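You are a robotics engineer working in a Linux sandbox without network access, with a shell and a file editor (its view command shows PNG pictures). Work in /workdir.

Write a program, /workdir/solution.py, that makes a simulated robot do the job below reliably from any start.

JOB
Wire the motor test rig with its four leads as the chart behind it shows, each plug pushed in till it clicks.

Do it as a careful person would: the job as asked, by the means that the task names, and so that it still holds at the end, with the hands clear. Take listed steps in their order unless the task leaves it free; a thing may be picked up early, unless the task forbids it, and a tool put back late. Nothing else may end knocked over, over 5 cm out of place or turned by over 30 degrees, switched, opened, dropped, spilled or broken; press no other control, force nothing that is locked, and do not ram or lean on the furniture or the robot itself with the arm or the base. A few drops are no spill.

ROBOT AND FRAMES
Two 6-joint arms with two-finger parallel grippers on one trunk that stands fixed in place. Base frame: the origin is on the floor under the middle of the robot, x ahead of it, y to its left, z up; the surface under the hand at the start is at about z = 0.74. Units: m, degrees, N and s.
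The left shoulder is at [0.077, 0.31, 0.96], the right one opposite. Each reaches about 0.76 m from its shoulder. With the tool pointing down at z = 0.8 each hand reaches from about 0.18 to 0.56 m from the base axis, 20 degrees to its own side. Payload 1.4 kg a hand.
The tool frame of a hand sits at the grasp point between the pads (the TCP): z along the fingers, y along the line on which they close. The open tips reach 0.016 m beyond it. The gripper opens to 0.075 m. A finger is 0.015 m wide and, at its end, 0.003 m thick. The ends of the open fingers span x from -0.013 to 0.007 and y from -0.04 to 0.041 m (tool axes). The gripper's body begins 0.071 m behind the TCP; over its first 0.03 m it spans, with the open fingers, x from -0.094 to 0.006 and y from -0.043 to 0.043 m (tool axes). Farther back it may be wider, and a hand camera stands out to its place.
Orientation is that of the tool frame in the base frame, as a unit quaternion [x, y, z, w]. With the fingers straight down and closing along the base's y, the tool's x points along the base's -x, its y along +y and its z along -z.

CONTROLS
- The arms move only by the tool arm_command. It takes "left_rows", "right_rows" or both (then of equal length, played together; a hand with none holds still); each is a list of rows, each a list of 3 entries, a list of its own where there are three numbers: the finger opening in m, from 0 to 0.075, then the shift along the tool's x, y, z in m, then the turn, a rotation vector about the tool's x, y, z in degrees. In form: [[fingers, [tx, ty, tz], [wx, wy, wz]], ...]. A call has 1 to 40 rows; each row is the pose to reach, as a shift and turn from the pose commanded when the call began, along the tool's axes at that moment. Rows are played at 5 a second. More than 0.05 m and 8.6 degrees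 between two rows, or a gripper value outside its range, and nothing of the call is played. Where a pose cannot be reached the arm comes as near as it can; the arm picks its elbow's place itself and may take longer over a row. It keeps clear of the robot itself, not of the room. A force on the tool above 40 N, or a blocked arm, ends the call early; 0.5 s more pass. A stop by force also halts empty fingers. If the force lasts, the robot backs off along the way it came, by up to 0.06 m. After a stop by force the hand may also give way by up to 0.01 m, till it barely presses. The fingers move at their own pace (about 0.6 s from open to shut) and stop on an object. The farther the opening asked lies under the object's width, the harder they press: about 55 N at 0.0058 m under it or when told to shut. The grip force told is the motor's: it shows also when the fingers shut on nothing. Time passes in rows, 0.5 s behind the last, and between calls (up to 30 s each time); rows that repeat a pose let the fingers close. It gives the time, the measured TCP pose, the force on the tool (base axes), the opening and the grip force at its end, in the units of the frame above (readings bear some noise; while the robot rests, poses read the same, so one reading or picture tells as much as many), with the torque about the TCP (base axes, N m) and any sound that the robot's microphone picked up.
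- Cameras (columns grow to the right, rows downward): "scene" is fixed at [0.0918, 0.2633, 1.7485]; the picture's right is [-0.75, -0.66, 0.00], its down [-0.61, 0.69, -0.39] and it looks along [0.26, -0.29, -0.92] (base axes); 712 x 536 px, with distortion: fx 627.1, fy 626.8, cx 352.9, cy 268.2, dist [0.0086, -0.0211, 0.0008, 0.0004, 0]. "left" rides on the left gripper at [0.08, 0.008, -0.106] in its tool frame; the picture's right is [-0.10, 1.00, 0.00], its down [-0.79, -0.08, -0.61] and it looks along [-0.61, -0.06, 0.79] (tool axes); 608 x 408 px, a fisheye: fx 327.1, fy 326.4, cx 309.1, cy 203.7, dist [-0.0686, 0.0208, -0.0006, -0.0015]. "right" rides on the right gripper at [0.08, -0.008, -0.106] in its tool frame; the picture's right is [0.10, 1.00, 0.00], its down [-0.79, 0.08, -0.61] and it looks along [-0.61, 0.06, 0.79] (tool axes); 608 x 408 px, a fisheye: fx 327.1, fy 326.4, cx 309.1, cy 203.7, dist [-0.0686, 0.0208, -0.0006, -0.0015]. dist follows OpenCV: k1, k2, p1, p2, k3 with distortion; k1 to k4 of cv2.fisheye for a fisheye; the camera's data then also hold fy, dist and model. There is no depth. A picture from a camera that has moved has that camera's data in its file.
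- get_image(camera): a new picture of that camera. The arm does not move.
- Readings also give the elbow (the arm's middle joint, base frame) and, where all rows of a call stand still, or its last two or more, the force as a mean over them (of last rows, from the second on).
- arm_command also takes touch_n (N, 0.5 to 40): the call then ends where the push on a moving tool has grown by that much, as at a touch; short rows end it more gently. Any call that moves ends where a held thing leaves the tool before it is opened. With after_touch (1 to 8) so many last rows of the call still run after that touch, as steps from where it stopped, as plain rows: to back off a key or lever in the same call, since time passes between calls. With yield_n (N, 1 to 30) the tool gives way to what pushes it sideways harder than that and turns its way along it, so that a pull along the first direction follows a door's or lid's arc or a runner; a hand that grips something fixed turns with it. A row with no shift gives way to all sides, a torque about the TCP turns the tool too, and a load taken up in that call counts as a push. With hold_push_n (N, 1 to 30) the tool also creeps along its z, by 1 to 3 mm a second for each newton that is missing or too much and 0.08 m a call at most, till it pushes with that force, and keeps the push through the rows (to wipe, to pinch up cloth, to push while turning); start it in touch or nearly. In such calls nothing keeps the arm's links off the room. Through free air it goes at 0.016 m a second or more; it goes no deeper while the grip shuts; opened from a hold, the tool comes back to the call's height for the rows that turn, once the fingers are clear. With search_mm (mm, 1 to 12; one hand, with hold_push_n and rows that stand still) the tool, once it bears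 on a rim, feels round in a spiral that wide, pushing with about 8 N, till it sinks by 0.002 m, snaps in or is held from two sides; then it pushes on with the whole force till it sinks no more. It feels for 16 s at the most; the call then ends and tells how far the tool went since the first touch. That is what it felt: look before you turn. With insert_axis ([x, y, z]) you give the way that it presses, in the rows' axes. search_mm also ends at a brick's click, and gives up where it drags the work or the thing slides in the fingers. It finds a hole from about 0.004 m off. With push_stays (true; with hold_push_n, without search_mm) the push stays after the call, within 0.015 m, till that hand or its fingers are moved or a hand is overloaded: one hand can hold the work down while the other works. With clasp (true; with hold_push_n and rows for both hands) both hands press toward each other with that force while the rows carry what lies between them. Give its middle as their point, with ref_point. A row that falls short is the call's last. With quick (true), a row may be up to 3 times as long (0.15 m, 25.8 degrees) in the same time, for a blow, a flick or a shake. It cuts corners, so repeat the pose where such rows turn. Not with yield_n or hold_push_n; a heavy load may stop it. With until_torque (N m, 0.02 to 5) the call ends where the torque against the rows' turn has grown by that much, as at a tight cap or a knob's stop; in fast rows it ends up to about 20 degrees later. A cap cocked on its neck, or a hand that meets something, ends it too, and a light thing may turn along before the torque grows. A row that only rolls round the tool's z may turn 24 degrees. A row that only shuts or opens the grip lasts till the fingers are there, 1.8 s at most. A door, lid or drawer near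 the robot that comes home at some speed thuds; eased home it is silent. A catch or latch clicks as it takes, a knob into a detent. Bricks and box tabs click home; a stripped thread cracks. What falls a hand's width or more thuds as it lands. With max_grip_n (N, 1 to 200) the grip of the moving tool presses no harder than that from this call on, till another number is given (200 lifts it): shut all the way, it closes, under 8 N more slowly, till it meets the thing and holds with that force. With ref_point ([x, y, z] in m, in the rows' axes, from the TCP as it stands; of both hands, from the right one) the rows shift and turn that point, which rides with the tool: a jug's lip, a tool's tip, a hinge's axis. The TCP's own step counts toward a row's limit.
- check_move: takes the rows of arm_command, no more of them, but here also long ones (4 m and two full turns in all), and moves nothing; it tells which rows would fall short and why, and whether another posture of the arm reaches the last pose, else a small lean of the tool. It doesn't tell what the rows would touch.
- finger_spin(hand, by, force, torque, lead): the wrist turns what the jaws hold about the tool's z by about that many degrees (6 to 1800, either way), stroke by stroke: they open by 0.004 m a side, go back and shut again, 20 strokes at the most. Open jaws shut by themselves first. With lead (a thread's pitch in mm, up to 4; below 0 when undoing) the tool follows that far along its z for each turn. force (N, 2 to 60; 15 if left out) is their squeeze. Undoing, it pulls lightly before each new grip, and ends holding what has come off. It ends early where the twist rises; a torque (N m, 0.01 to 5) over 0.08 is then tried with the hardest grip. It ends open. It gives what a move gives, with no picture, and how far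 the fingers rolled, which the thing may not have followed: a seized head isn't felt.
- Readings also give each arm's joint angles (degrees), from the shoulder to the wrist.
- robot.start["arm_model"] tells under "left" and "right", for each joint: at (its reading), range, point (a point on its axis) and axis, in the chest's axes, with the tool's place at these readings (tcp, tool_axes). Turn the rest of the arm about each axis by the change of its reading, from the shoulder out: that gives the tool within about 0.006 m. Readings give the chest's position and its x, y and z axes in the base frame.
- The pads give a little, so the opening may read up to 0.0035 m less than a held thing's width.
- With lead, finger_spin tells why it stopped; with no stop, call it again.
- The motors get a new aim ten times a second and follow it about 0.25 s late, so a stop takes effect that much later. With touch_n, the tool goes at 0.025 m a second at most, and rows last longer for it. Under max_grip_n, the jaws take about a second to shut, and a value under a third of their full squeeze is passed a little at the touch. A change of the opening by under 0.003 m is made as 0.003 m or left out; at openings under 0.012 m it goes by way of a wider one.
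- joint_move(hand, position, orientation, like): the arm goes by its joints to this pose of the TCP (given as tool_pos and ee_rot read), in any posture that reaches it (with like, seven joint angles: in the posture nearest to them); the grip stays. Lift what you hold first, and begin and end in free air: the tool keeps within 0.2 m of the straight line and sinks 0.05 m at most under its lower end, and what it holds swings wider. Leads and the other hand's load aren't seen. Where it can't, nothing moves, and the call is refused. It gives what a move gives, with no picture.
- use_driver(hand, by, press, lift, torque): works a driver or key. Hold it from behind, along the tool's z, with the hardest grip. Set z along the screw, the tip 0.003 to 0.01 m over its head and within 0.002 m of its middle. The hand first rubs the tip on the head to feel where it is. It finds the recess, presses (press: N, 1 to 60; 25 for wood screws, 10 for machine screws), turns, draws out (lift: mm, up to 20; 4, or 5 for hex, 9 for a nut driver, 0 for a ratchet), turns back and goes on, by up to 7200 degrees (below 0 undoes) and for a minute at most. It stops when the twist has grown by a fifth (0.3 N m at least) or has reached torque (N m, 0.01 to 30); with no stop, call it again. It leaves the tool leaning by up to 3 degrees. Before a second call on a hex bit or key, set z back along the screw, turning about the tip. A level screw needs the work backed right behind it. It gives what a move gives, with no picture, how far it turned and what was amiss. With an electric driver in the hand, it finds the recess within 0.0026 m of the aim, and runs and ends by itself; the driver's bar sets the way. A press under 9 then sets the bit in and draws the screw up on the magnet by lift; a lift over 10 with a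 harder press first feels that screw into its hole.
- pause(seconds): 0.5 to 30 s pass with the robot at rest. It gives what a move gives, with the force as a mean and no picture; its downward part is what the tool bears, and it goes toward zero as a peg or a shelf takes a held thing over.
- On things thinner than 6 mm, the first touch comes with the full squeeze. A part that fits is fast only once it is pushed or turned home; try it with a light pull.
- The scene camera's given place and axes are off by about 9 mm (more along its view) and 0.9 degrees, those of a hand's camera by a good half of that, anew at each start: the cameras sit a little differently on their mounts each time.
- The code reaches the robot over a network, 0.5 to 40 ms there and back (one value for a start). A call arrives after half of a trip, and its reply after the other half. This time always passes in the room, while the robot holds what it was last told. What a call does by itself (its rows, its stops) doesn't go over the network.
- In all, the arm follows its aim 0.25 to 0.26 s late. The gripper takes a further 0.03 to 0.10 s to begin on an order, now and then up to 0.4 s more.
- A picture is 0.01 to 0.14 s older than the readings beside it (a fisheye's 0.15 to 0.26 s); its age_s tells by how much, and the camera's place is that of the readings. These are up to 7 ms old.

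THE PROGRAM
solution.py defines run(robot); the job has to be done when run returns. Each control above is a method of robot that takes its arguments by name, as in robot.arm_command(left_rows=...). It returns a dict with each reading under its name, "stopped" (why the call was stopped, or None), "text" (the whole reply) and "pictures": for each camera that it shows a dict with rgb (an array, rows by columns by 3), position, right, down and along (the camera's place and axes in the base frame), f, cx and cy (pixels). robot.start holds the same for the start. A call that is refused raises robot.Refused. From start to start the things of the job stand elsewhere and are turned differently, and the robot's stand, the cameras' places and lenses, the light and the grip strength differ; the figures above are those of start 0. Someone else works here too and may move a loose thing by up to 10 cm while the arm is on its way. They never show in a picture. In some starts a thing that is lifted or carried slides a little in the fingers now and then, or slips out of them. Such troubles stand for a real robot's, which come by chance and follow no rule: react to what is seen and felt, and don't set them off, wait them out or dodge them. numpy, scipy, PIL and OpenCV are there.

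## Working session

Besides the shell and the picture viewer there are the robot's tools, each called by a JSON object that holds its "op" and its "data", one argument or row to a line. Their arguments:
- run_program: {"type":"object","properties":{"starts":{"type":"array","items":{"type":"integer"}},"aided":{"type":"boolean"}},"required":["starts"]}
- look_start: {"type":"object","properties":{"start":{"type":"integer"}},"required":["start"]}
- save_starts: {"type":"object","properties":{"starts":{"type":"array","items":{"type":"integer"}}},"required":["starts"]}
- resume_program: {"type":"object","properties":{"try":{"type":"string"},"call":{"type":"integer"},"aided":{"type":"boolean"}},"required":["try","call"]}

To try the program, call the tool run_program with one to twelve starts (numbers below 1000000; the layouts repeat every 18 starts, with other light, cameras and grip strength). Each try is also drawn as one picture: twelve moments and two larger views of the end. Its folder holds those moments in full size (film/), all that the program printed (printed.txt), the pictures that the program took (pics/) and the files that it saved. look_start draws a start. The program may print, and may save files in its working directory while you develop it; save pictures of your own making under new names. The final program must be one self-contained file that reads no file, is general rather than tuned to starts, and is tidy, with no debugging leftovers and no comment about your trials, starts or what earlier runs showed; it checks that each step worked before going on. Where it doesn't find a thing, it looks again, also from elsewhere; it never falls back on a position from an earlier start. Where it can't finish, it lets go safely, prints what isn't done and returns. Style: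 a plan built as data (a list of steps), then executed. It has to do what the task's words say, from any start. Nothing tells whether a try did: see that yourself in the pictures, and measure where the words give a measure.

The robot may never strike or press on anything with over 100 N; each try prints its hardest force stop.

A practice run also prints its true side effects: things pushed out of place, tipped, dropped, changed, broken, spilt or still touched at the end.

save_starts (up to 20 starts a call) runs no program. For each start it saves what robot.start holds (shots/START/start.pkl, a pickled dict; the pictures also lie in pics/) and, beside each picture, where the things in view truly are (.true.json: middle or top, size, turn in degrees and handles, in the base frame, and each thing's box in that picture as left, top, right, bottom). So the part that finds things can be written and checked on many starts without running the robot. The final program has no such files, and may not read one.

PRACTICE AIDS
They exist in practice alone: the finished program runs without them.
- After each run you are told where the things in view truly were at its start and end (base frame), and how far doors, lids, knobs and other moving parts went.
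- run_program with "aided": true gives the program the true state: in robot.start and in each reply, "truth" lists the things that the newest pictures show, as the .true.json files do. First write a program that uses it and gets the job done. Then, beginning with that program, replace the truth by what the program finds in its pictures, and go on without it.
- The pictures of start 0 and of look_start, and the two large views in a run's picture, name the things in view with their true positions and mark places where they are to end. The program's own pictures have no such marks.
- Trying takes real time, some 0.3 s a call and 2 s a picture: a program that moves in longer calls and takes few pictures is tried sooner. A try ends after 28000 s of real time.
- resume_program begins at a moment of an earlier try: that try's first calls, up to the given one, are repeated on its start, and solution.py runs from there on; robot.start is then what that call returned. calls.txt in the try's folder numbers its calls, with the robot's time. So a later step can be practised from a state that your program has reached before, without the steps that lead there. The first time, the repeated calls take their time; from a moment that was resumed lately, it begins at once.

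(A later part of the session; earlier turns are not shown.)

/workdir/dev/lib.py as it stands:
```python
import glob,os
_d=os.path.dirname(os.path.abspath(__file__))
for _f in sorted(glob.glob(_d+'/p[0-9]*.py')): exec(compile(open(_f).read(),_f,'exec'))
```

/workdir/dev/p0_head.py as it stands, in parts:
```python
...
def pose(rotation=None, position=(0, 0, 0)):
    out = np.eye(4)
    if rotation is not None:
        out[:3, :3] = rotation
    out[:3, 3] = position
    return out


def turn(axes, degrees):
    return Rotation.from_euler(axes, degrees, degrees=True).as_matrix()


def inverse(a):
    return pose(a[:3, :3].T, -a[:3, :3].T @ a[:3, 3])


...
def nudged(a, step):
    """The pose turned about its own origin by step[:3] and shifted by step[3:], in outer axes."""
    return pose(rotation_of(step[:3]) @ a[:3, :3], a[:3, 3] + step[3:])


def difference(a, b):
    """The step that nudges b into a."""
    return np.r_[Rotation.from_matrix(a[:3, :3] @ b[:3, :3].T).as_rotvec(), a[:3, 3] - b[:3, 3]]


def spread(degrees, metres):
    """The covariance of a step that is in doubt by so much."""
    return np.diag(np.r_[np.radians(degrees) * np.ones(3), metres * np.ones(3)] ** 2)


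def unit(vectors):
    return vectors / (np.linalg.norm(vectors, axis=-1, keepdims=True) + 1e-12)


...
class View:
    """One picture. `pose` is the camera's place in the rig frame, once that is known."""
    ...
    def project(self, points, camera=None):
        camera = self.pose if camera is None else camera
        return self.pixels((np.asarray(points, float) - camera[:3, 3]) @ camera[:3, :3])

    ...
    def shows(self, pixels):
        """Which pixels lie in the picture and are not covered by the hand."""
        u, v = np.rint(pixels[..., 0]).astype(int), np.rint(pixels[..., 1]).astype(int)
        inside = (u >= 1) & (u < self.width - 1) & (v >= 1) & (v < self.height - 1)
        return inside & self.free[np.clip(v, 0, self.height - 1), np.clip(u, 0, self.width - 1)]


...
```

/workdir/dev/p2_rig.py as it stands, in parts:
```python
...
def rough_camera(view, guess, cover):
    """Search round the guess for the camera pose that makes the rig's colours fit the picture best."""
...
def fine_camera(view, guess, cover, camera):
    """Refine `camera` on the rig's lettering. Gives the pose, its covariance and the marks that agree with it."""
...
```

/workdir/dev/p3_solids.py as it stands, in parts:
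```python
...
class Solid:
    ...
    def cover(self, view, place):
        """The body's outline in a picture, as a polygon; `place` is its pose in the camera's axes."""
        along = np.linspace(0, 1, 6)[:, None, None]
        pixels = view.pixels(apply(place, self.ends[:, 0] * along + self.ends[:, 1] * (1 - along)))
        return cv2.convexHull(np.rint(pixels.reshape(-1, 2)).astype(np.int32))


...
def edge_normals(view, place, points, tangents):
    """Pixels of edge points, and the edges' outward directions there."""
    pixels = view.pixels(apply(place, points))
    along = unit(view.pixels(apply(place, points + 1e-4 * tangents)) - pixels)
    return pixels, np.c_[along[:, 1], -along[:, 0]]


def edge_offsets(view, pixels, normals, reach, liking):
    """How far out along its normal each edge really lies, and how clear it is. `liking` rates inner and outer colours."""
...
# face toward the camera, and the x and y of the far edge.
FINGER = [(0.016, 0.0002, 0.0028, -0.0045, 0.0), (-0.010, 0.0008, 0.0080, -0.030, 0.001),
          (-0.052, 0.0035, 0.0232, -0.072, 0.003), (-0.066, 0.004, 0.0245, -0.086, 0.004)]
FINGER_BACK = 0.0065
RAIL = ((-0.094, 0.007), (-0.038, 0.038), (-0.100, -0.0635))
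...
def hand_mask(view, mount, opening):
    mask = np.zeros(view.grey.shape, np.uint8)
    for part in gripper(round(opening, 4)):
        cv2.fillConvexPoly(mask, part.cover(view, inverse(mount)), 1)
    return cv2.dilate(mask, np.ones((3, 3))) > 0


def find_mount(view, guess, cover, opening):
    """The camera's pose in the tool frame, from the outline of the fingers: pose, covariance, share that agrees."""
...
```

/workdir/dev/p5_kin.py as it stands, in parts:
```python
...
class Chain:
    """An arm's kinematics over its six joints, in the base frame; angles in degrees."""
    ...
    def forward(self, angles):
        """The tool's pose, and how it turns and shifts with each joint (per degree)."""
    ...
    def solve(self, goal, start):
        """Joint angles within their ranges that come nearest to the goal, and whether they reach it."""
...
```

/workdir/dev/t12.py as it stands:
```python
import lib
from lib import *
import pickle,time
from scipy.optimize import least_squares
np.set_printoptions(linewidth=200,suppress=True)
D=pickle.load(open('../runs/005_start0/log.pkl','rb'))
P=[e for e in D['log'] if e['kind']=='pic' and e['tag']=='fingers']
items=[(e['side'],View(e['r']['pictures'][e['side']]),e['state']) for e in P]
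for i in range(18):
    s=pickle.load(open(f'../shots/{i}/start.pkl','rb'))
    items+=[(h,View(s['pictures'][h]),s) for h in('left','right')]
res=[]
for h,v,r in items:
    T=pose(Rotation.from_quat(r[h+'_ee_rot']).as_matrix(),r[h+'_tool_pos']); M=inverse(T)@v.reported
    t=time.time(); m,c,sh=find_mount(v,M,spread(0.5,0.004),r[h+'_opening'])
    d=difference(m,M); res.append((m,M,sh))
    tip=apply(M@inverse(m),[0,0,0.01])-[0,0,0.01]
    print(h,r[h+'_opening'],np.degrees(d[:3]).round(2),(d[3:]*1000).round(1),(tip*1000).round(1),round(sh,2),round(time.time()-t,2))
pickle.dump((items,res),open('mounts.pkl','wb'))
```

```bash
cd /workdir/dev; sed -i 's/np.c_\[along\[:, 1\], -along\[:, 0\]\]/np.c_[-along[:, 1], along[:, 0]]/' p3_solids.py; python t12.py | awk 'NR<=24 || NR%3==0'
```

```text
right 0.0749 [0.25 0.45 0.07] [-1.2 -4.5  0.1] [ 0.3  5.1 -0.8] 0.72 0.08
right 0.0502 [0.23 0.32 0.25] [-0.4 -4.4 -0.5] [-0.2  5.2  0. ] 0.64 0.06
right 0.035 [0.27 0.3  0.34] [-0.6 -4.1  0.1] [ 0.1  5.1 -0.5] 0.61 0.06
right 0.0209 [0.39 0.18 0.08] [-0.2 -4.3 -0.5] [-0.2  5.2  0.1] 0.61 0.06
right 0.0122 [0.41 0.31 0.16] [ 0.6 -4.4 -2.6] [-1.2  5.5  2. ] 0.58 0.06
right 0.0 [ 0.26 -0.12  0.44] [-2.9 -6.   0.5] [ 3.2  7.2 -0.4] 0.35 0.05
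left 0.0749 [-0.12  0.47  0.16] [ 2.6 -1.  -5.1] [-3.6  0.9  4.4] 0.76 0.06
left 0.0502 [-0.09  0.39  0.23] [ 3.3 -0.8 -5.5] [-4.1  0.9  4.9] 0.73 0.06
left 0.035 [-0.23  0.25  0.41] [ 3.7 -0.7 -5.7] [-4.2  0.8  5.3] 0.75 0.06
left 0.0209 [-0.02  0.32  0.05] [ 2.3 -0.9 -3.4] [-3.   0.9  3. ] 0.74 0.06
left 0.0122 [-0.1   0.28  0.27] [ 3.5 -0.7 -5.2] [-4.1  0.9  4.8] 0.77 0.06
left 0.0 [-0.31  0.5   0.12] [ 2.9 -1.4 -2.3] [-4.   1.   1.5] 0.36 0.05
left 0.0749 [-0.22  0.57  0.36] [ 2.2 -0.4 -4. ] [-3.5  0.4  3.1] 0.82 0.06
right 0.0749 [0.24 0.46 0.16] [-1.2 -4.4  0.3] [ 0.3  5.1 -0.9] 0.7 0.06
left 0.075 [-0.08  0.53  0.16] [-1.2 -0.2 -3.2] [0.  0.2 2.5] 0.73 0.06
right 0.075 [ 0.06  0.15 -0.06] [-8.5  1.6  4.6] [ 8.2 -1.5 -4.8] 0.64 0.06
left 0.0749 [-0.42  0.76  0.29] [-2.2 -2.8  8. ] [ 0.7  2.4 -9.1] 0.7 0.06
right 0.0749 [0.3  0.54 0.06] [-1.1 -5.6 -4. ] [0.  6.3 3.2] 0.66 0.06
left 0.0749 [ 0.13  0.62 -0.02] [-3.3 -2.9  0.8] [ 2.   3.1 -1.7] 0.79 0.06
right 0.0749 [0.2 0.5 0.2] [-1.2 -7.7  1.7] [ 0.2  8.4 -2.5] 0.76 0.06
left 0.075 [-0.1   0.27  0.37] [ 3.4 -5.7 -2.8] [-4.   6.   2.5] 0.76 0.06
right 0.075 [ 0.21  0.13 -0.12] [-1.2 -1.  -2.7] [1.  1.3 2.5] 0.7 0.06
left 0.075 [0.22 0.71 0.06] [-0.1 -1.2 -1. ] [-1.3  1.7  0.1] 0.62 0.06
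right 0.075 [ 0.05  0.38 -0.3 ] [ 3.1  2.6 -5.7] [-4.  -2.9  5.2] 0.63 0.06
left 0.0752 [-0.19  0.48 -0.1 ] [1.3 2.9 8.9] [-2.2 -3.4 -9.6] 0.79 0.06
right 0.075 [ 0.21  0.53 -0.01] [ 1.8 -3.7 -5.1] [-2.9  4.2  4.3] 0.63 0.06
left 0.0749 [-0.13  0.7   0.15] [ 7.8  2.9 -6.2] [-9.3 -2.9  5. ] 0.79 0.06
right 0.0749 [ 0.16  0.61 -0.08] [-6.2 -1.8  8.2] [ 5.  2. -9.] 0.73 0.06
left 0.0749 [ 0.19  0.22 -0.31] [-10.    1.   -6.3] [ 9.6 -1.   6.1] 0.64 0.06
right 0.0749 [-0.23  0.28  0.39] [-4.  -8.5  5. ] [ 3.6  8.6 -5.3] 0.74 0.06
left 0.075 [-0.39  0.54  0.13] [2.7 3.3 2.4] [-3.8 -3.9 -3.3] 0.75 0.07
right 0.0751 [ 0.05  0.58 -0.08] [-0.5  1.2 -5.8] [-0.8 -1.2  5. ] 0.66 0.06
```

```bash
cd /workdir/dev; cat > t13.py <<'E'
import lib
from lib import *
import pickle,time
from scipy.optimize import least_squares
from scipy.sparse import lil_matrix
np.set_printoptions(linewidth=200,suppress=True)
items,res=pickle.load(open('mounts.pkl','rb'))
keep=[k for k,(h,v,r) in enumerate(items) if r[h+'_opening']>0.005]
items=[items[k] for k in keep]; res=[res[k] for k in keep]
grp=[0 if k<5 else 1 if k<10 else k-8 for k in range(len(items))]
Z=np.array([0.016,0.008,0.0,-0.010,-0.020,-0.03,-0.046])
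F=np.array(lib.FINGER)
par=np.r_[np.interp(-Z,-F[:,0],F[:,2]),np.interp(-Z,-F[:,0],F[:,3]),np.interp(-Z,-F[:,0],F[:,4])]*1000
par0=par.copy(); n=len(Z)
zs=np.arange(0.0145,-0.045,-0.001)
def curves(par,op):
    o,x,y=par.reshape(3,n)/1000; out=[]
    for s in (1,-1):
        out.append(np.c_[np.full(len(zs),0.0065),s*(op/2+np.interp(-zs,-Z,o)),zs])
        out.append(np.c_[np.interp(-zs,-Z,x),s*(op/2+np.interp(-zs,-Z,y)),zs])
        out.append(np.c_[np.full(3,0.0065),s*(op/2+np.array([0.0011,0.0015,0.0019])),np.full(3,0.016)])
    return out
steps=np.zeros((max(grp)+1,6))
for g,(m,M,_) in zip(grp,res): steps[g]=difference(m,M)
sc=np.r_[np.radians(0.4)*np.ones(3),0.004*np.ones(3)]
for it in range(4):
    obs=[]
    for g,(h,v,r),(m,M,_) in zip(grp,items,res):
        op=r[h+'_opening']; C=curves(par,op); cam=nudged(M,steps[g]); px=[];nm=[]
        for k,c in enumerate(C):
            p=v.project(c,cam); t=unit(np.gradient(p,axis=0)); N=np.c_[-t[:,1],t[:,0]]
            s=1 if k<3 else -1
            d={0:[0,s,0],1:[-0.5,-s,0],2:[0.5,0,1]}[k%3]
            N*=np.sign(((v.project(c+1e-4*np.array(d),cam)-p)*N).sum(1))[:,None]; px.append(p);nm.append(N)
        px=np.vstack(px);nm=np.vstack(nm)
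        off,cl=edge_offsets(v,px,nm,4 if it==0 else 2,lambda a,b:a.mean(-1)<0.7*b.mean(-1))
        obs.append((px+nm*off[:,None],nm,cl>6))
    def f(x):
        p=x[:3*n]; st=x[3*n:].reshape(-1,6); out=[]
        for g,(h,v,r),(m,M,_),(fd,nm,ok) in zip(grp,items,res,obs):
            e=((v.project(np.vstack(curves(p,r[h+'_opening'])),nudged(M,st[g]*sc))-fd)*nm).sum(1)*ok
            out.append(e/(1+(e/0.4)**2)**0.25)
        return np.r_[np.concatenate(out),st.ravel()*0.7,(p-par0)/4]
    x=np.r_[par,(steps/sc).ravel()]
    L=len(obs[0][2]); S=lil_matrix((len(f(x)),len(x)),dtype=int); S[:,:3*n]=1
    for k,g in enumerate(grp): S[k*L:(k+1)*L,3*n+6*g:3*n+6*g+6]=1
    for k in range(steps.size): S[len(grp)*L+k,3*n+k]=1
    r_=least_squares(f,x,jac_sparsity=S,max_nfev=15,diff_step=None,x_scale=1.0)
    par=r_.x[:3*n]; steps=r_.x[3*n:].reshape(-1,6)*sc
    print(it,r_.cost,np.median(np.abs(r_.fun[r_.fun!=0])))
print(par.reshape(3,n).round(2)); print((steps/sc).mean(0).round(2),(steps/sc).std(0).round(2))
e=r_.fun[:len(grp)*L].reshape(len(grp),L); m=np.array([np.median(c[c!=0]) if (c!=0).any() else 0 for c in e.T]); print(m[::3].round(2))
E
python t13.py
```

```text
0 602.6002866066813 0.13460444378879044
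1 311.7578632288357 0.10884121541095262
2 312.9046299405826 0.10765243532810242
3 313.6061905880385 0.10927231640645439
[[  2.66   4.1    5.54   7.28  11.26  15.48  22.19]
 [ -4.71 -11.89 -19.43 -28.54 -37.63 -46.31 -65.29]
 [  0.03  -0.03   0.19   0.87   1.48   2.06   3.84]]
[-0.22 -0.05 -0.1   0.13 -0.26 -0.01] [0.8  0.75 0.59 1.16 0.83 1.26]
[ 0.01 -0.    0.   -0.01  0.03  0.02 -0.01 -0.04 -0.1   0.15  0.07  0.01 -0.03 -0.05  0.03 -0.01 -0.   -0.02 -0.01 -0.01  0.   -0.    0.04 -0.1  -0.06  0.05  0.06  0.06  0.02 -0.   -0.03  0.02  0.03
 -0.01 -0.11 -0.09  0.02  0.11  0.08 -0.45  0.15  0.02 -0.01  0.01  0.01  0.04  0.05  0.01  0.01 -0.08  0.17  0.02  0.01 -0.03 -0.    0.02  0.02  0.03  0.03  0.03  0.01 -0.06  0.03  0.06 -0.01 -0.1
  0.03  0.09  0.04  0.04  0.06  0.05  0.04 -0.01  0.01 -0.04 -0.04  0.03  0.2   0.3  -0.41  0.1 ]
```

```bash
cd /workdir/dev; python - <<'E'
s=open('p3_solids.py').read()
a=s.index('FINGER = ['); b=s.index('FINGER_BACK')
s=s[:a]+'''FINGER = [(0.016, 0.0, 0.00266, -0.0047, 0.0), (0.002, 0.0, 0.0052, -0.0175, 0.0),
          (-0.011, 0.0009, 0.0075, -0.0294, 0.0009), (-0.049, 0.004, 0.0234, -0.067, 0.004),
          (-0.066, 0.005, 0.0245, -0.085, 0.005)]
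'''+s[b:]
open('p3_solids.py','w').write(s)
E
python t12.py | head -12
cat > p6_arm.py <<'E'
class Friction:
    """How far each joint rests from its command: at `centre - band` after turning forward, `centre + band` after back."""

    def __init__(self):
        self.values = np.c_[np.zeros(6), [0.35, 1.4, 1.1, 0.8, 0.7, 0.85]]
        self.cover = np.array([np.diag([doubt, doubt]) ** 2 for doubt in (0.1, 0.4, 0.3, 0.2, 0.15, 0.15)])

    def lead(self, ways):
        """How far the command has to run ahead of joints that turn these ways."""
        return ways * self.values[:, 1] - self.values[:, 0]

    def learn(self, travel, ways, lead, sliding):
        drift = np.minimum(0.04 * np.sqrt(travel) + 0.03, 0.3) * np.array([0.3, 1, 1, 0.5, 0.4, 0.4])
        self.cover += drift[:, None, None] ** 2 * np.diag([0.3, 1.0])
        surprise = lead - self.lead(ways)
        for j in np.flatnonzero(sliding | (ways * surprise > 0)):
            slopes = np.array([-1.0, ways[j]])
            gain = self.cover[j] @ slopes / (slopes @ self.cover[j] @ slopes + 0.02 ** 2)
            self.values[j] += gain * surprise[j]
            self.cover[j] -= np.outer(gain, slopes @ self.cover[j])
        self.values[:, 1] = np.clip(self.values[:, 1], 0.1, 3.0)

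    def forget_centre(self):
        self.values[:, 0] = 0
        self.cover[:, 0, 0] += 1.0


class Arm:
    """One arm with its camera. Poses are true ones in the rig frame, as far as the pictures have taught them.

    `errors` holds what is being learnt: the joints' offsets, the rig's place and the camera's place on the hand.
    """

    def __init__(self, robot, side):
        self.robot, self.side = robot, side
        start = robot.start
        self.chain = Chain(start["arm_model"][side], pose(np.array(start["chest axes"]).T, start["chest position"]))
        self.read(start)
        self.command, self.grip = self.angles.copy(), self.opening
        self.friction = Friction()
        self.nominal_mount = inverse(self.chain.forward(self.angles)[0]) @ View(start["pictures"][side]).reported
        self.errors = np.zeros(18)
        self.cover = np.diag(np.r_[JOINT_DOUBT, RIG_DOUBT, np.sqrt(np.diag(MOUNT_DOUBT))] ** 2)
        self.seen_at = self.angles

    def read(self, reply):
        self.reply = reply
        tool = pose(Rotation.from_quat(reply[self.side + "_ee_rot"]).as_matrix(), reply[self.side + "_tool_pos"])
        self.angles = self.chain.solve(tool, np.array(reply[self.side + "_joint angles"])[self.chain.moving])[0]
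        self.opening = reply[self.side + "_opening"]
        self.force = np.array(reply[self.side + "_ft_force"])

    def rig(self, errors):
        return nudged(pose(None, BENCH), errors[6:12])

    def tool_for(self, errors):
        return inverse(self.rig(errors)) @ self.chain.forward(self.angles + errors[:6])[0]

    def mount_for(self, errors):
        return nudged(self.nominal_mount, errors[12:])

    def camera_for(self, errors):
        return self.tool_for(errors) @ self.mount_for(errors)

    @property
    def tool(self):
        return self.tool_for(self.errors)

    @property
    def mount(self):
        return self.mount_for(self.errors)

    def angles_for(self, goal, near):
        angles, reached = self.chain.solve(self.rig(self.errors) @ goal, near + self.errors[:6])
        return angles - self.errors[:6], reached

    def learn(self, predict, measure):
        """Correct the errors by a pose that `measure(guess, covariance)` finds; it gives None where it finds none."""
        guess = predict(self.errors)
        slopes = np.array([difference(predict(self.errors + probe), guess) / 1e-4 for probe in 1e-4 * np.eye(18)]).T
        before = slopes @ self.cover @ slopes.T
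        found = measure(guess, before)
        if found is None:
            return False
        gain = self.cover @ slopes.T @ np.linalg.inv(before)
        self.errors = self.errors + gain @ difference(found[0], guess)
        for _ in range(2):
            self.errors += gain @ difference(found[0], predict(self.errors))
        self.cover = self.cover - gain @ (before - found[1]) @ gain.T
        return True

    def picture(self):
        view = View(self.robot.get_image(camera=self.side)["pictures"][self.side])
        travel = np.abs(self.angles - self.seen_at)
        self.cover[:6, :6] += np.diag(0.04 ** 2 + 0.06 ** 2 * np.minimum(travel, 30))
        self.seen_at = self.angles
        return view

    def find_fingers(self, view):
        def measure(guess, cover):
            mount, rest, share = find_mount(view, guess, cover, self.opening)
            return (mount, rest) if share > 0.45 else None
        return self.learn(self.mount_for, measure)

    def place_view(self, view):
        """Work out where the picture was taken from. Tells whether the rig was recognised in it."""
        def measure(guess, cover):
            camera, rest, view.marks = fine_camera(view, guess, cover, guess)
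            if len(view.marks) < 5:
                camera, rest, view.marks = fine_camera(view, guess, cover, rough_camera(view, guess, cover))
            return (camera, rest) if len(view.marks) >= 3 else None

        view.free &= ~hand_mask(view, self.mount, self.opening)
        recognised = self.learn(self.camera_for, measure)
        view.pose = self.camera_for(self.errors)
        return recognised

    def send(self, commands, **options):
        """Play joint commands as rows, cut short enough for the robot. Tells whether they ran to their end."""
        origin, rows, last = inverse(self.chain.forward(self.command)[0]), [], self.command
        for command in commands:
            step = difference(self.chain.forward(command)[0], self.chain.forward(last)[0])
            count = int(max(np.linalg.norm(step[3:]) / 0.04, np.degrees(np.linalg.norm(step[:3])) / 7)) + 1
            for part in np.arange(1, count + 1) / count:
                shift = origin @ self.chain.forward(last + part * (command - last))[0]
                rows.append([self.grip, shift[:3, 3].tolist(),
                             Rotation.from_matrix(shift[:3, :3]).as_rotvec(degrees=True).tolist()])
            last = command
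        self.read(self.robot.arm_command(**{self.side + "_rows": rows}, **options))
        if self.reply["stopped"]:
            self.command = self.angles.copy()
            self.friction.forget_centre()
            return False
        self.command = last
        return True

    def follow(self, goals, pace=0.03, rest=3, daring=1.0, **options):
        """Move straight through these poses at `pace` metres a row, with the command leading as friction asks."""
        track, here = [self.angles], self.tool
        for goal in goals:
            step = difference(goal, here)
            count = int(max(np.linalg.norm(step[3:]) / pace, np.degrees(np.linalg.norm(step[:3])) / 6)) + 1
            for part in np.arange(1, count + 1) / count:
                track.append(self.angles_for(nudged(here, part * step), track[-1])[0])
            here = goal
        track = np.array(track)
        lead, ways, turned_at, commands = self.command - self.angles, np.zeros(6), self.angles, []
        for before, after in zip(track, track[1:]):
            new_ways = np.where(np.abs(after - before) > 0.02, np.sign(after - before), ways)
            turned_at, ways = np.where(new_ways != ways, before, turned_at), new_ways
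            wanted = self.friction.lead(ways)
            lead = np.where(ways != 0, wanted - (1 - daring) * np.clip(wanted - lead, -2, 2) / 2, lead)
            commands.append(after + lead)
        done = self.send(commands + commands[-1:] * rest, **options)
        if done:
            self.friction.learn(np.abs(self.angles - track[0]), ways, self.command - self.angles,
                                ways * (self.angles - turned_at) > 0.1)
        return done

    def settle(self, goal, within=0.0005, tries=3):
        """Top up a move till the hand rests at the goal."""
        for _ in range(tries):
            step = difference(goal, self.tool)
            if np.linalg.norm(step[3:]) < within and np.degrees(np.linalg.norm(step[:3])) < 1500 * within:
                return True
            self.follow([goal], rest=2, daring=0.85)
        return False

    def fingers(self, opening, **options):
        self.grip = opening
        return self.send([self.command] * 4, **options)


E
cat > p4_consts.py <<'E'
BENCH = np.array([0.50, -0.02, 0.74])
JOINT_DOUBT = np.array([1.5, 1.5, 1.5, 2.0, 2.0, 2.0])
RIG_DOUBT = np.r_[np.radians([0.3, 0.3, 1.5]), 0.03, 0.05, 0.004]
MOUNT_DOUBT = spread(0.35, 0.005)

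E
cat > xlib.py <<'E'
from lib import *
import pickle,time
np.set_printoptions(linewidth=200,suppress=True)
def hand(p,pitch=30,yaw=0.0,roll=0.0): return pose(turn('z',yaw)@turn('x',roll)@turn('y',180-pitch),p)
def dd(a,b):
    d=difference(a,b); return f'{np.degrees(d[:3]).round(2)} {(d[3:]*1000).round(1)}'
class Logged:
    def __init__(s,robot): s.robot=robot; s.start=robot.start; s.Refused=robot.Refused; s.log=[]; s.last=robot.start; s.tag=''
    def __getattr__(s,name):
        def call(**kw):
            r=getattr(s.robot,name)(**kw); s.log.append(dict(name=name,kw=kw,r=r,state=s.last,tag=s.tag))
            if 'time' in r: s.last=r
            return r
        return call
    def note(s,**kw): s.log[-1].update(kw)
    def save(s): pickle.dump(dict(log=s.log,start=s.start),open('log.pkl','wb'))
E
cat > t14.py <<'E'
from xlib import *
D=pickle.load(open('../runs/005_start0/log.pkl','rb')); s=D['start']
class R: start=s
P=[e for e in D['log'] if e['kind']=='pic']
for h in ('right','left'):
    A=Arm(R,h); PP=[e for e in P if e['side']==h and e['tag']!='side']
    for k,e in enumerate(PP[1:]):
        A.read(e['state']); R.get_image=lambda camera:e['r']
        t=time.time(); v=A.picture()
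        if k==0: print(A.find_fingers(v))
        g=A.camera_for(A.errors); ok=A.place_view(v)
        print(h,ok,len(v.marks),dd(v.pose,g),A.errors[:6].round(1),(A.errors[9:12]*1000).round(1),round(time.time()-t,2))
E
python t14.py
```

```text
right 0.0749 [ 0.31 -0.22  0.24] [-0.2 -4.   1.2] [ 0.7  5.  -1. ] 0.84 0.1
right 0.0502 [ 0.34 -0.28  0.25] [ 0.3 -4.   0.8] [ 0.3  5.  -0.5] 0.72 0.07
right 0.035 [ 0.37 -0.17  0.2 ] [-0.4 -4.   1.4] [ 0.7  5.  -1.2] 0.72 0.07
right 0.0209 [ 0.4  -0.1   0.22] [-0.8 -3.9  1.8] [ 1.1  4.9 -1.8] 0.7 0.07
right 0.0122 [ 0.3  -0.07  0.16] [-0.4 -4.1  1. ] [ 0.6  5.  -1. ] 0.77 0.07
right 0.0 [0.35 0.24 0.14] [ 3.2 -4.8 -2.6] [-3.7  5.7  2.1] 0.55 0.06
left 0.0749 [-0.1  -0.16  0.15] [ 3.5 -1.  -4. ] [-3.2  1.   4.2] 0.87 0.07
left 0.0502 [-0.09 -0.18  0.21] [ 4.  -0.9 -4.4] [-3.6  1.   4.7] 0.86 0.07
left 0.035 [-0.12 -0.17  0.16] [ 3.7 -0.9 -3.9] [-3.3  0.9  4.1] 0.84 0.07
left 0.0209 [-0.13 -0.09  0.09] [ 2.5 -1.1 -2.2] [-2.3  1.   2.3] 0.88 0.07
left 0.0122 [-0.13 -0.2   0.15] [ 3.2 -1.1 -3. ] [-2.8  1.   3.3] 0.88 0.07
left 0.0 [-0.08  0.27  0.1 ] [ 3.4 -1.  -3.2] [-4.   1.   2.8] 0.6 0.06
True
right True 7 [-0.84  0.06  0.29] [12.5  2.1 -3.4] [ 0.   0.4  0.2 -0.3  0.8 -0.2] [-11.3  -3.6   0.7] 0.13
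right True 10 [ 0.04 -0.14 -0.01] [-0.7  0.1 -0.8] [-0.2  0.5  0.2 -0.5  0.8 -0.1] [-8.5 -5.8  0.8] 0.05
right True 9 [-0.01  0.02 -0.03] [-0.1  0.1  0.1] [-0.3  0.4  0.2 -0.5  0.8 -0.1] [-8.5 -6.1  0.8] 0.05
right True 10 [0.04 0.02 0.  ] [ 0.2 -0.2  0.1] [-0.3  0.4  0.2 -0.5  0.7 -0.1] [-8.6 -6.1  0.8] 0.05
right True 10 [ 0.   -0.02 -0.02] [-0.1  0.1  0.1] [-0.3  0.4  0.2 -0.5  0.7 -0.1] [-8.6 -6.4  0.8] 0.04
right True 13 [-0.08  0.06 -0.02] [-0.  0.  0.] [-0.3  0.4  0.3 -0.4  0.8 -0.1] [-8.8 -6.4  0.7] 0.05
right True 12 [ 0.1  -0.02  0.22] [ 0.4  1.7 -0.3] [-0.2  0.1  0.2  0.1  0.8 -0.1] [-10.3  -7.9   1.9] 0.05
right True 9 [-0.27 -0.02 -0.6 ] [ 0.7 -1.2 -0.1] [-0.4 -0.4  0.8  0.3  1.   0.2] [-13.5  -8.6   1.6] 0.04
right True 10 [-0.31  0.13  0.09] [-0.9 -1.4 -0.5] [-0.3 -0.8  1.6  0.4  1.1  0.2] [-16.6  -9.3   0.8] 0.04
right True 6 [-0.37  0.28 -0.02] [-1.3 -0.5 -1.3] [-0.2 -0.6  1.6  0.7  1.1  0.3] [-16.8  -9.5   0.4] 0.04
right True 5 [-0.09 -0.16  0.2 ] [-1.   1.4  0. ] [ 0.  -0.5  1.5  0.6  1.3  0.3] [-16.   -9.8  -0.1] 0.04
right True 4 [ 0.25 -0.34 -0.18] [ 2.1 -1.   0.1] [-0.3 -0.3  1.2  0.4  1.1  0.2] [-15.6  -8.7  -0.3] 0.43
right True 6 [-0.25  0.09  0.2 ] [-2.6  0.4 -1.1] [ 0.1 -0.   1.1  0.5  1.2  0.3] [-15.2  -7.9  -0.7] 0.05
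right True 9 [ 0.01  0.22 -0.18] [-0.4  0.4 -0. ] [ 0.1 -0.1  1.2  0.7  1.   0.4] [-15.5  -7.8  -0.6] 0.04
right True 5 [ 0.27 -0.55 -0.15] [ 3.  -0.3  1.1] [-0.1  0.1  0.6  0.6  0.9  0.4] [-15.2  -7.2  -0.9] 0.03
right True 8 [-0.13  0.19  0.3 ] [-0.6 -1.2  0.5] [-0.1 -0.2  0.8  0.8  0.8  0.2] [-15.7  -7.2  -0.7] 0.04
right True 10 [ 0.12 -0.04  0.17] [-0.9  0.9 -0.3] [ 0.1 -0.3  1.   0.6  0.7  0.2] [-15.8  -7.6  -0.6] 0.04
right True 13 [-0.05 -0.25 -0.11] [0.5 0.4 0.4] [ 0.1 -0.3  0.9  0.6  0.9  0.2] [-15.6  -7.8  -0.5] 0.04
right True 8 [-0.63  0.15 -0.47] [-0.1 -1.4 -2.3] [-0.   0.2  0.9  0.9  1.2  0.4] [-15.6  -7.8  -2.1] 0.05
right True 7 [-0.04 -0.01 -0.24] [-1.   0.9  0.1] [0.1 0.3 0.8 1.  1.4 0.7] [-15.4  -7.8  -2.3] 0.04
True
left True 7 [ 2.12 -3.39 -4.26] [10.5 10.8 -7.4] [ 1.2 -0.  -0.2 -2.3  2.9 -2.3] [-0.6 -3.7  1.8] 0.1
left True 12 [ 0.02 -0.09  0.  ] [-0.8 -0.3 -0.2] [ 1.5  0.1 -0.2 -2.4  2.9 -1.9] [ 0.4 -4.8  1.9] 0.04
left True 14 [-0.02 -0.02 -0.  ] [ 0.   0.1 -0. ] [ 1.5  0.  -0.2 -2.4  2.9 -1.9] [ 0.3 -4.9  1.9] 0.04
left True 16 [-0.02 -0.   -0.09] [ 0.1  0.1 -0.1] [ 1.5  0.  -0.2 -2.4  2.9 -1.9] [ 0.2 -5.   2. ] 0.05
left True 15 [ 0.01  0.04 -0.01] [-0.1 -0.  -0.2] [ 1.5  0.1 -0.2 -2.4  2.9 -1.9] [ 0.3 -4.9  2. ] 0.05
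left True 15 [-0.01 -0.02  0.01] [ 0.  -0.1 -0.1] [ 1.5  0.1 -0.2 -2.4  2.9 -1.9] [ 0.5 -4.9  2. ] 0.05
left True 9 [ 0.74 -0.04  0.33] [0.9 2.9 2.2] [ 1.  -0.9  1.3 -2.6  3.3 -2.7] [-3.4 -1.4 -0.9] 0.04
left True 15 [ 0.14 -0.17 -0.29] [-0.9 -2.4 -1. ] [ 1.1 -0.6  0.7 -2.2  3.6 -2.7] [-1.1  1.7  0.2] 0.05
left True 11 [ 0.28 -0.17  0.66] [ 2.   0.9 -1.6] [ 0.7 -0.4  0.7 -2.2  3.9 -2.4] [-1.1  2.4 -0.7] 0.05
left True 6 [-0.16 -0.23 -0.48] [ 1.2 -1.3  0.5] [ 1.  -0.5  0.5 -2.2  3.7 -2.6] [-1.5  2.2 -0.5] 0.03
left True 11 [ 0.49 -0.02  1.12] [ 0.6 -1.2 -2.4] [ 0.9 -0.   0.5 -2.1  4.4 -1.8] [-2.1  3.  -1.4] 0.04
left True 7 [0.21 0.08 0.09] [-0.5 -0.5 -0.5] [ 0.9  0.2  0.3 -2.   4.3 -1.9] [-1.8  2.6 -1.9] 0.03
left True 10 [-0.06  0.02 -0.53] [-2.7 -0.7  0.7] [ 1.3 -0.2  0.8 -2.2  4.2 -2. ] [-2.3  3.1 -2.2] 0.05
left True 4 [ 0.17 -0.22  0.01] [0.3 0.2 0.5] [ 1.3 -0.1  0.8 -2.4  4.4 -2.2] [-1.5  3.  -2.6] 0.43
left True 6 [ 0.17 -0.08  0.64] [ 2.7 -0.4 -2.9] [ 0.9  0.5  0.6 -2.7  4.5 -2.1] [-1.   3.  -3.5] 0.03
left True 7 [-0.14  0.05 -0.24] [-2.  -1.5  0.9] [ 1.2  0.4  0.6 -2.6  4.5 -2. ] [-0.9  3.1 -3.7] 0.04
left True 13 [-0.56 -0.27 -0.4 ] [-0.1  1.5  0.8] [ 0.8  0.5  0.3 -2.7  3.6 -2.6] [ 1.   3.1 -4.7] 0.05
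left True 9 [ 0.48 -0.06  0.41] [ 1.8  1.3 -1.2] [ 0.6  0.8  0.2 -2.5  3.9 -2.6] [-0.2  2.8 -5.5] 0.04
left True 10 [-0.12  0.   -0.59] [-2.6 -0.3  0.4] [ 1.   0.3  0.6 -2.7  3.7 -2.7] [-0.6  3.  -5.4] 0.04
left True 10 [-0.19  0.01  0.01] [0.1 0.2 0.3] [ 0.9  0.3  0.6 -2.7  3.5 -2.7] [-0.6  2.8 -5.6] 0.05
```

```bash
cd /workdir/dev; cat > t15.py <<'E'
from xlib import *
D=pickle.load(open('../runs/005_start0/log.pkl','rb')); s=D['start']
class R: start=s
P=[e for e in D['log'] if e['kind']=='pic']
V=[]
for h in ('right','left'):
    A=Arm(R,h); PP=[e for e in P if e['side']==h and e['tag']!='side']
    for k,e in enumerate(PP[1:]+[e for e in P if e['side']==h and e['tag']=='side']):
        A.read(e['state']); R.get_image=lambda camera:e['r']
        v=A.picture()
        if k==0: A.find_fingers(v)
        A.place_view(v); V.append(v)
pickle.dump(V,open('views005.pkl','wb'))
O=np.array([0.487,-0.035,0.74])
rows=[]
for c in ([0.392,-0.221,0.745],[0.436,0.068,0.745],[0.379,-0.152,0.746],[0.37,-0.094,0.746],[0.361,0.147,0.745]):
    c=np.array(c)-O; cand=[]
    for v in V:
        p=v.project(c)
        if v.shows(p) and 40<p[0]<568 and 40<p[1]<368: cand.append((np.linalg.norm(v.pose[:3,3]-c),v,p))
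    cand.sort(key=lambda t:t[0]); T=[]
    for d,v,p in cand[:5]:
        T.append(cv2.resize(cv2.getRectSubPix(v.rgb.astype(np.uint8),(90,90),tuple(p)),None,fx=4,fy=4,interpolation=cv2.INTER_CUBIC)[::-1,::-1,::-1])
    rows.append(np.hstack(T))
cv2.imwrite('../view/a.png',np.vstack(rows))
E
python t15.py
```

```text
(no output)
```

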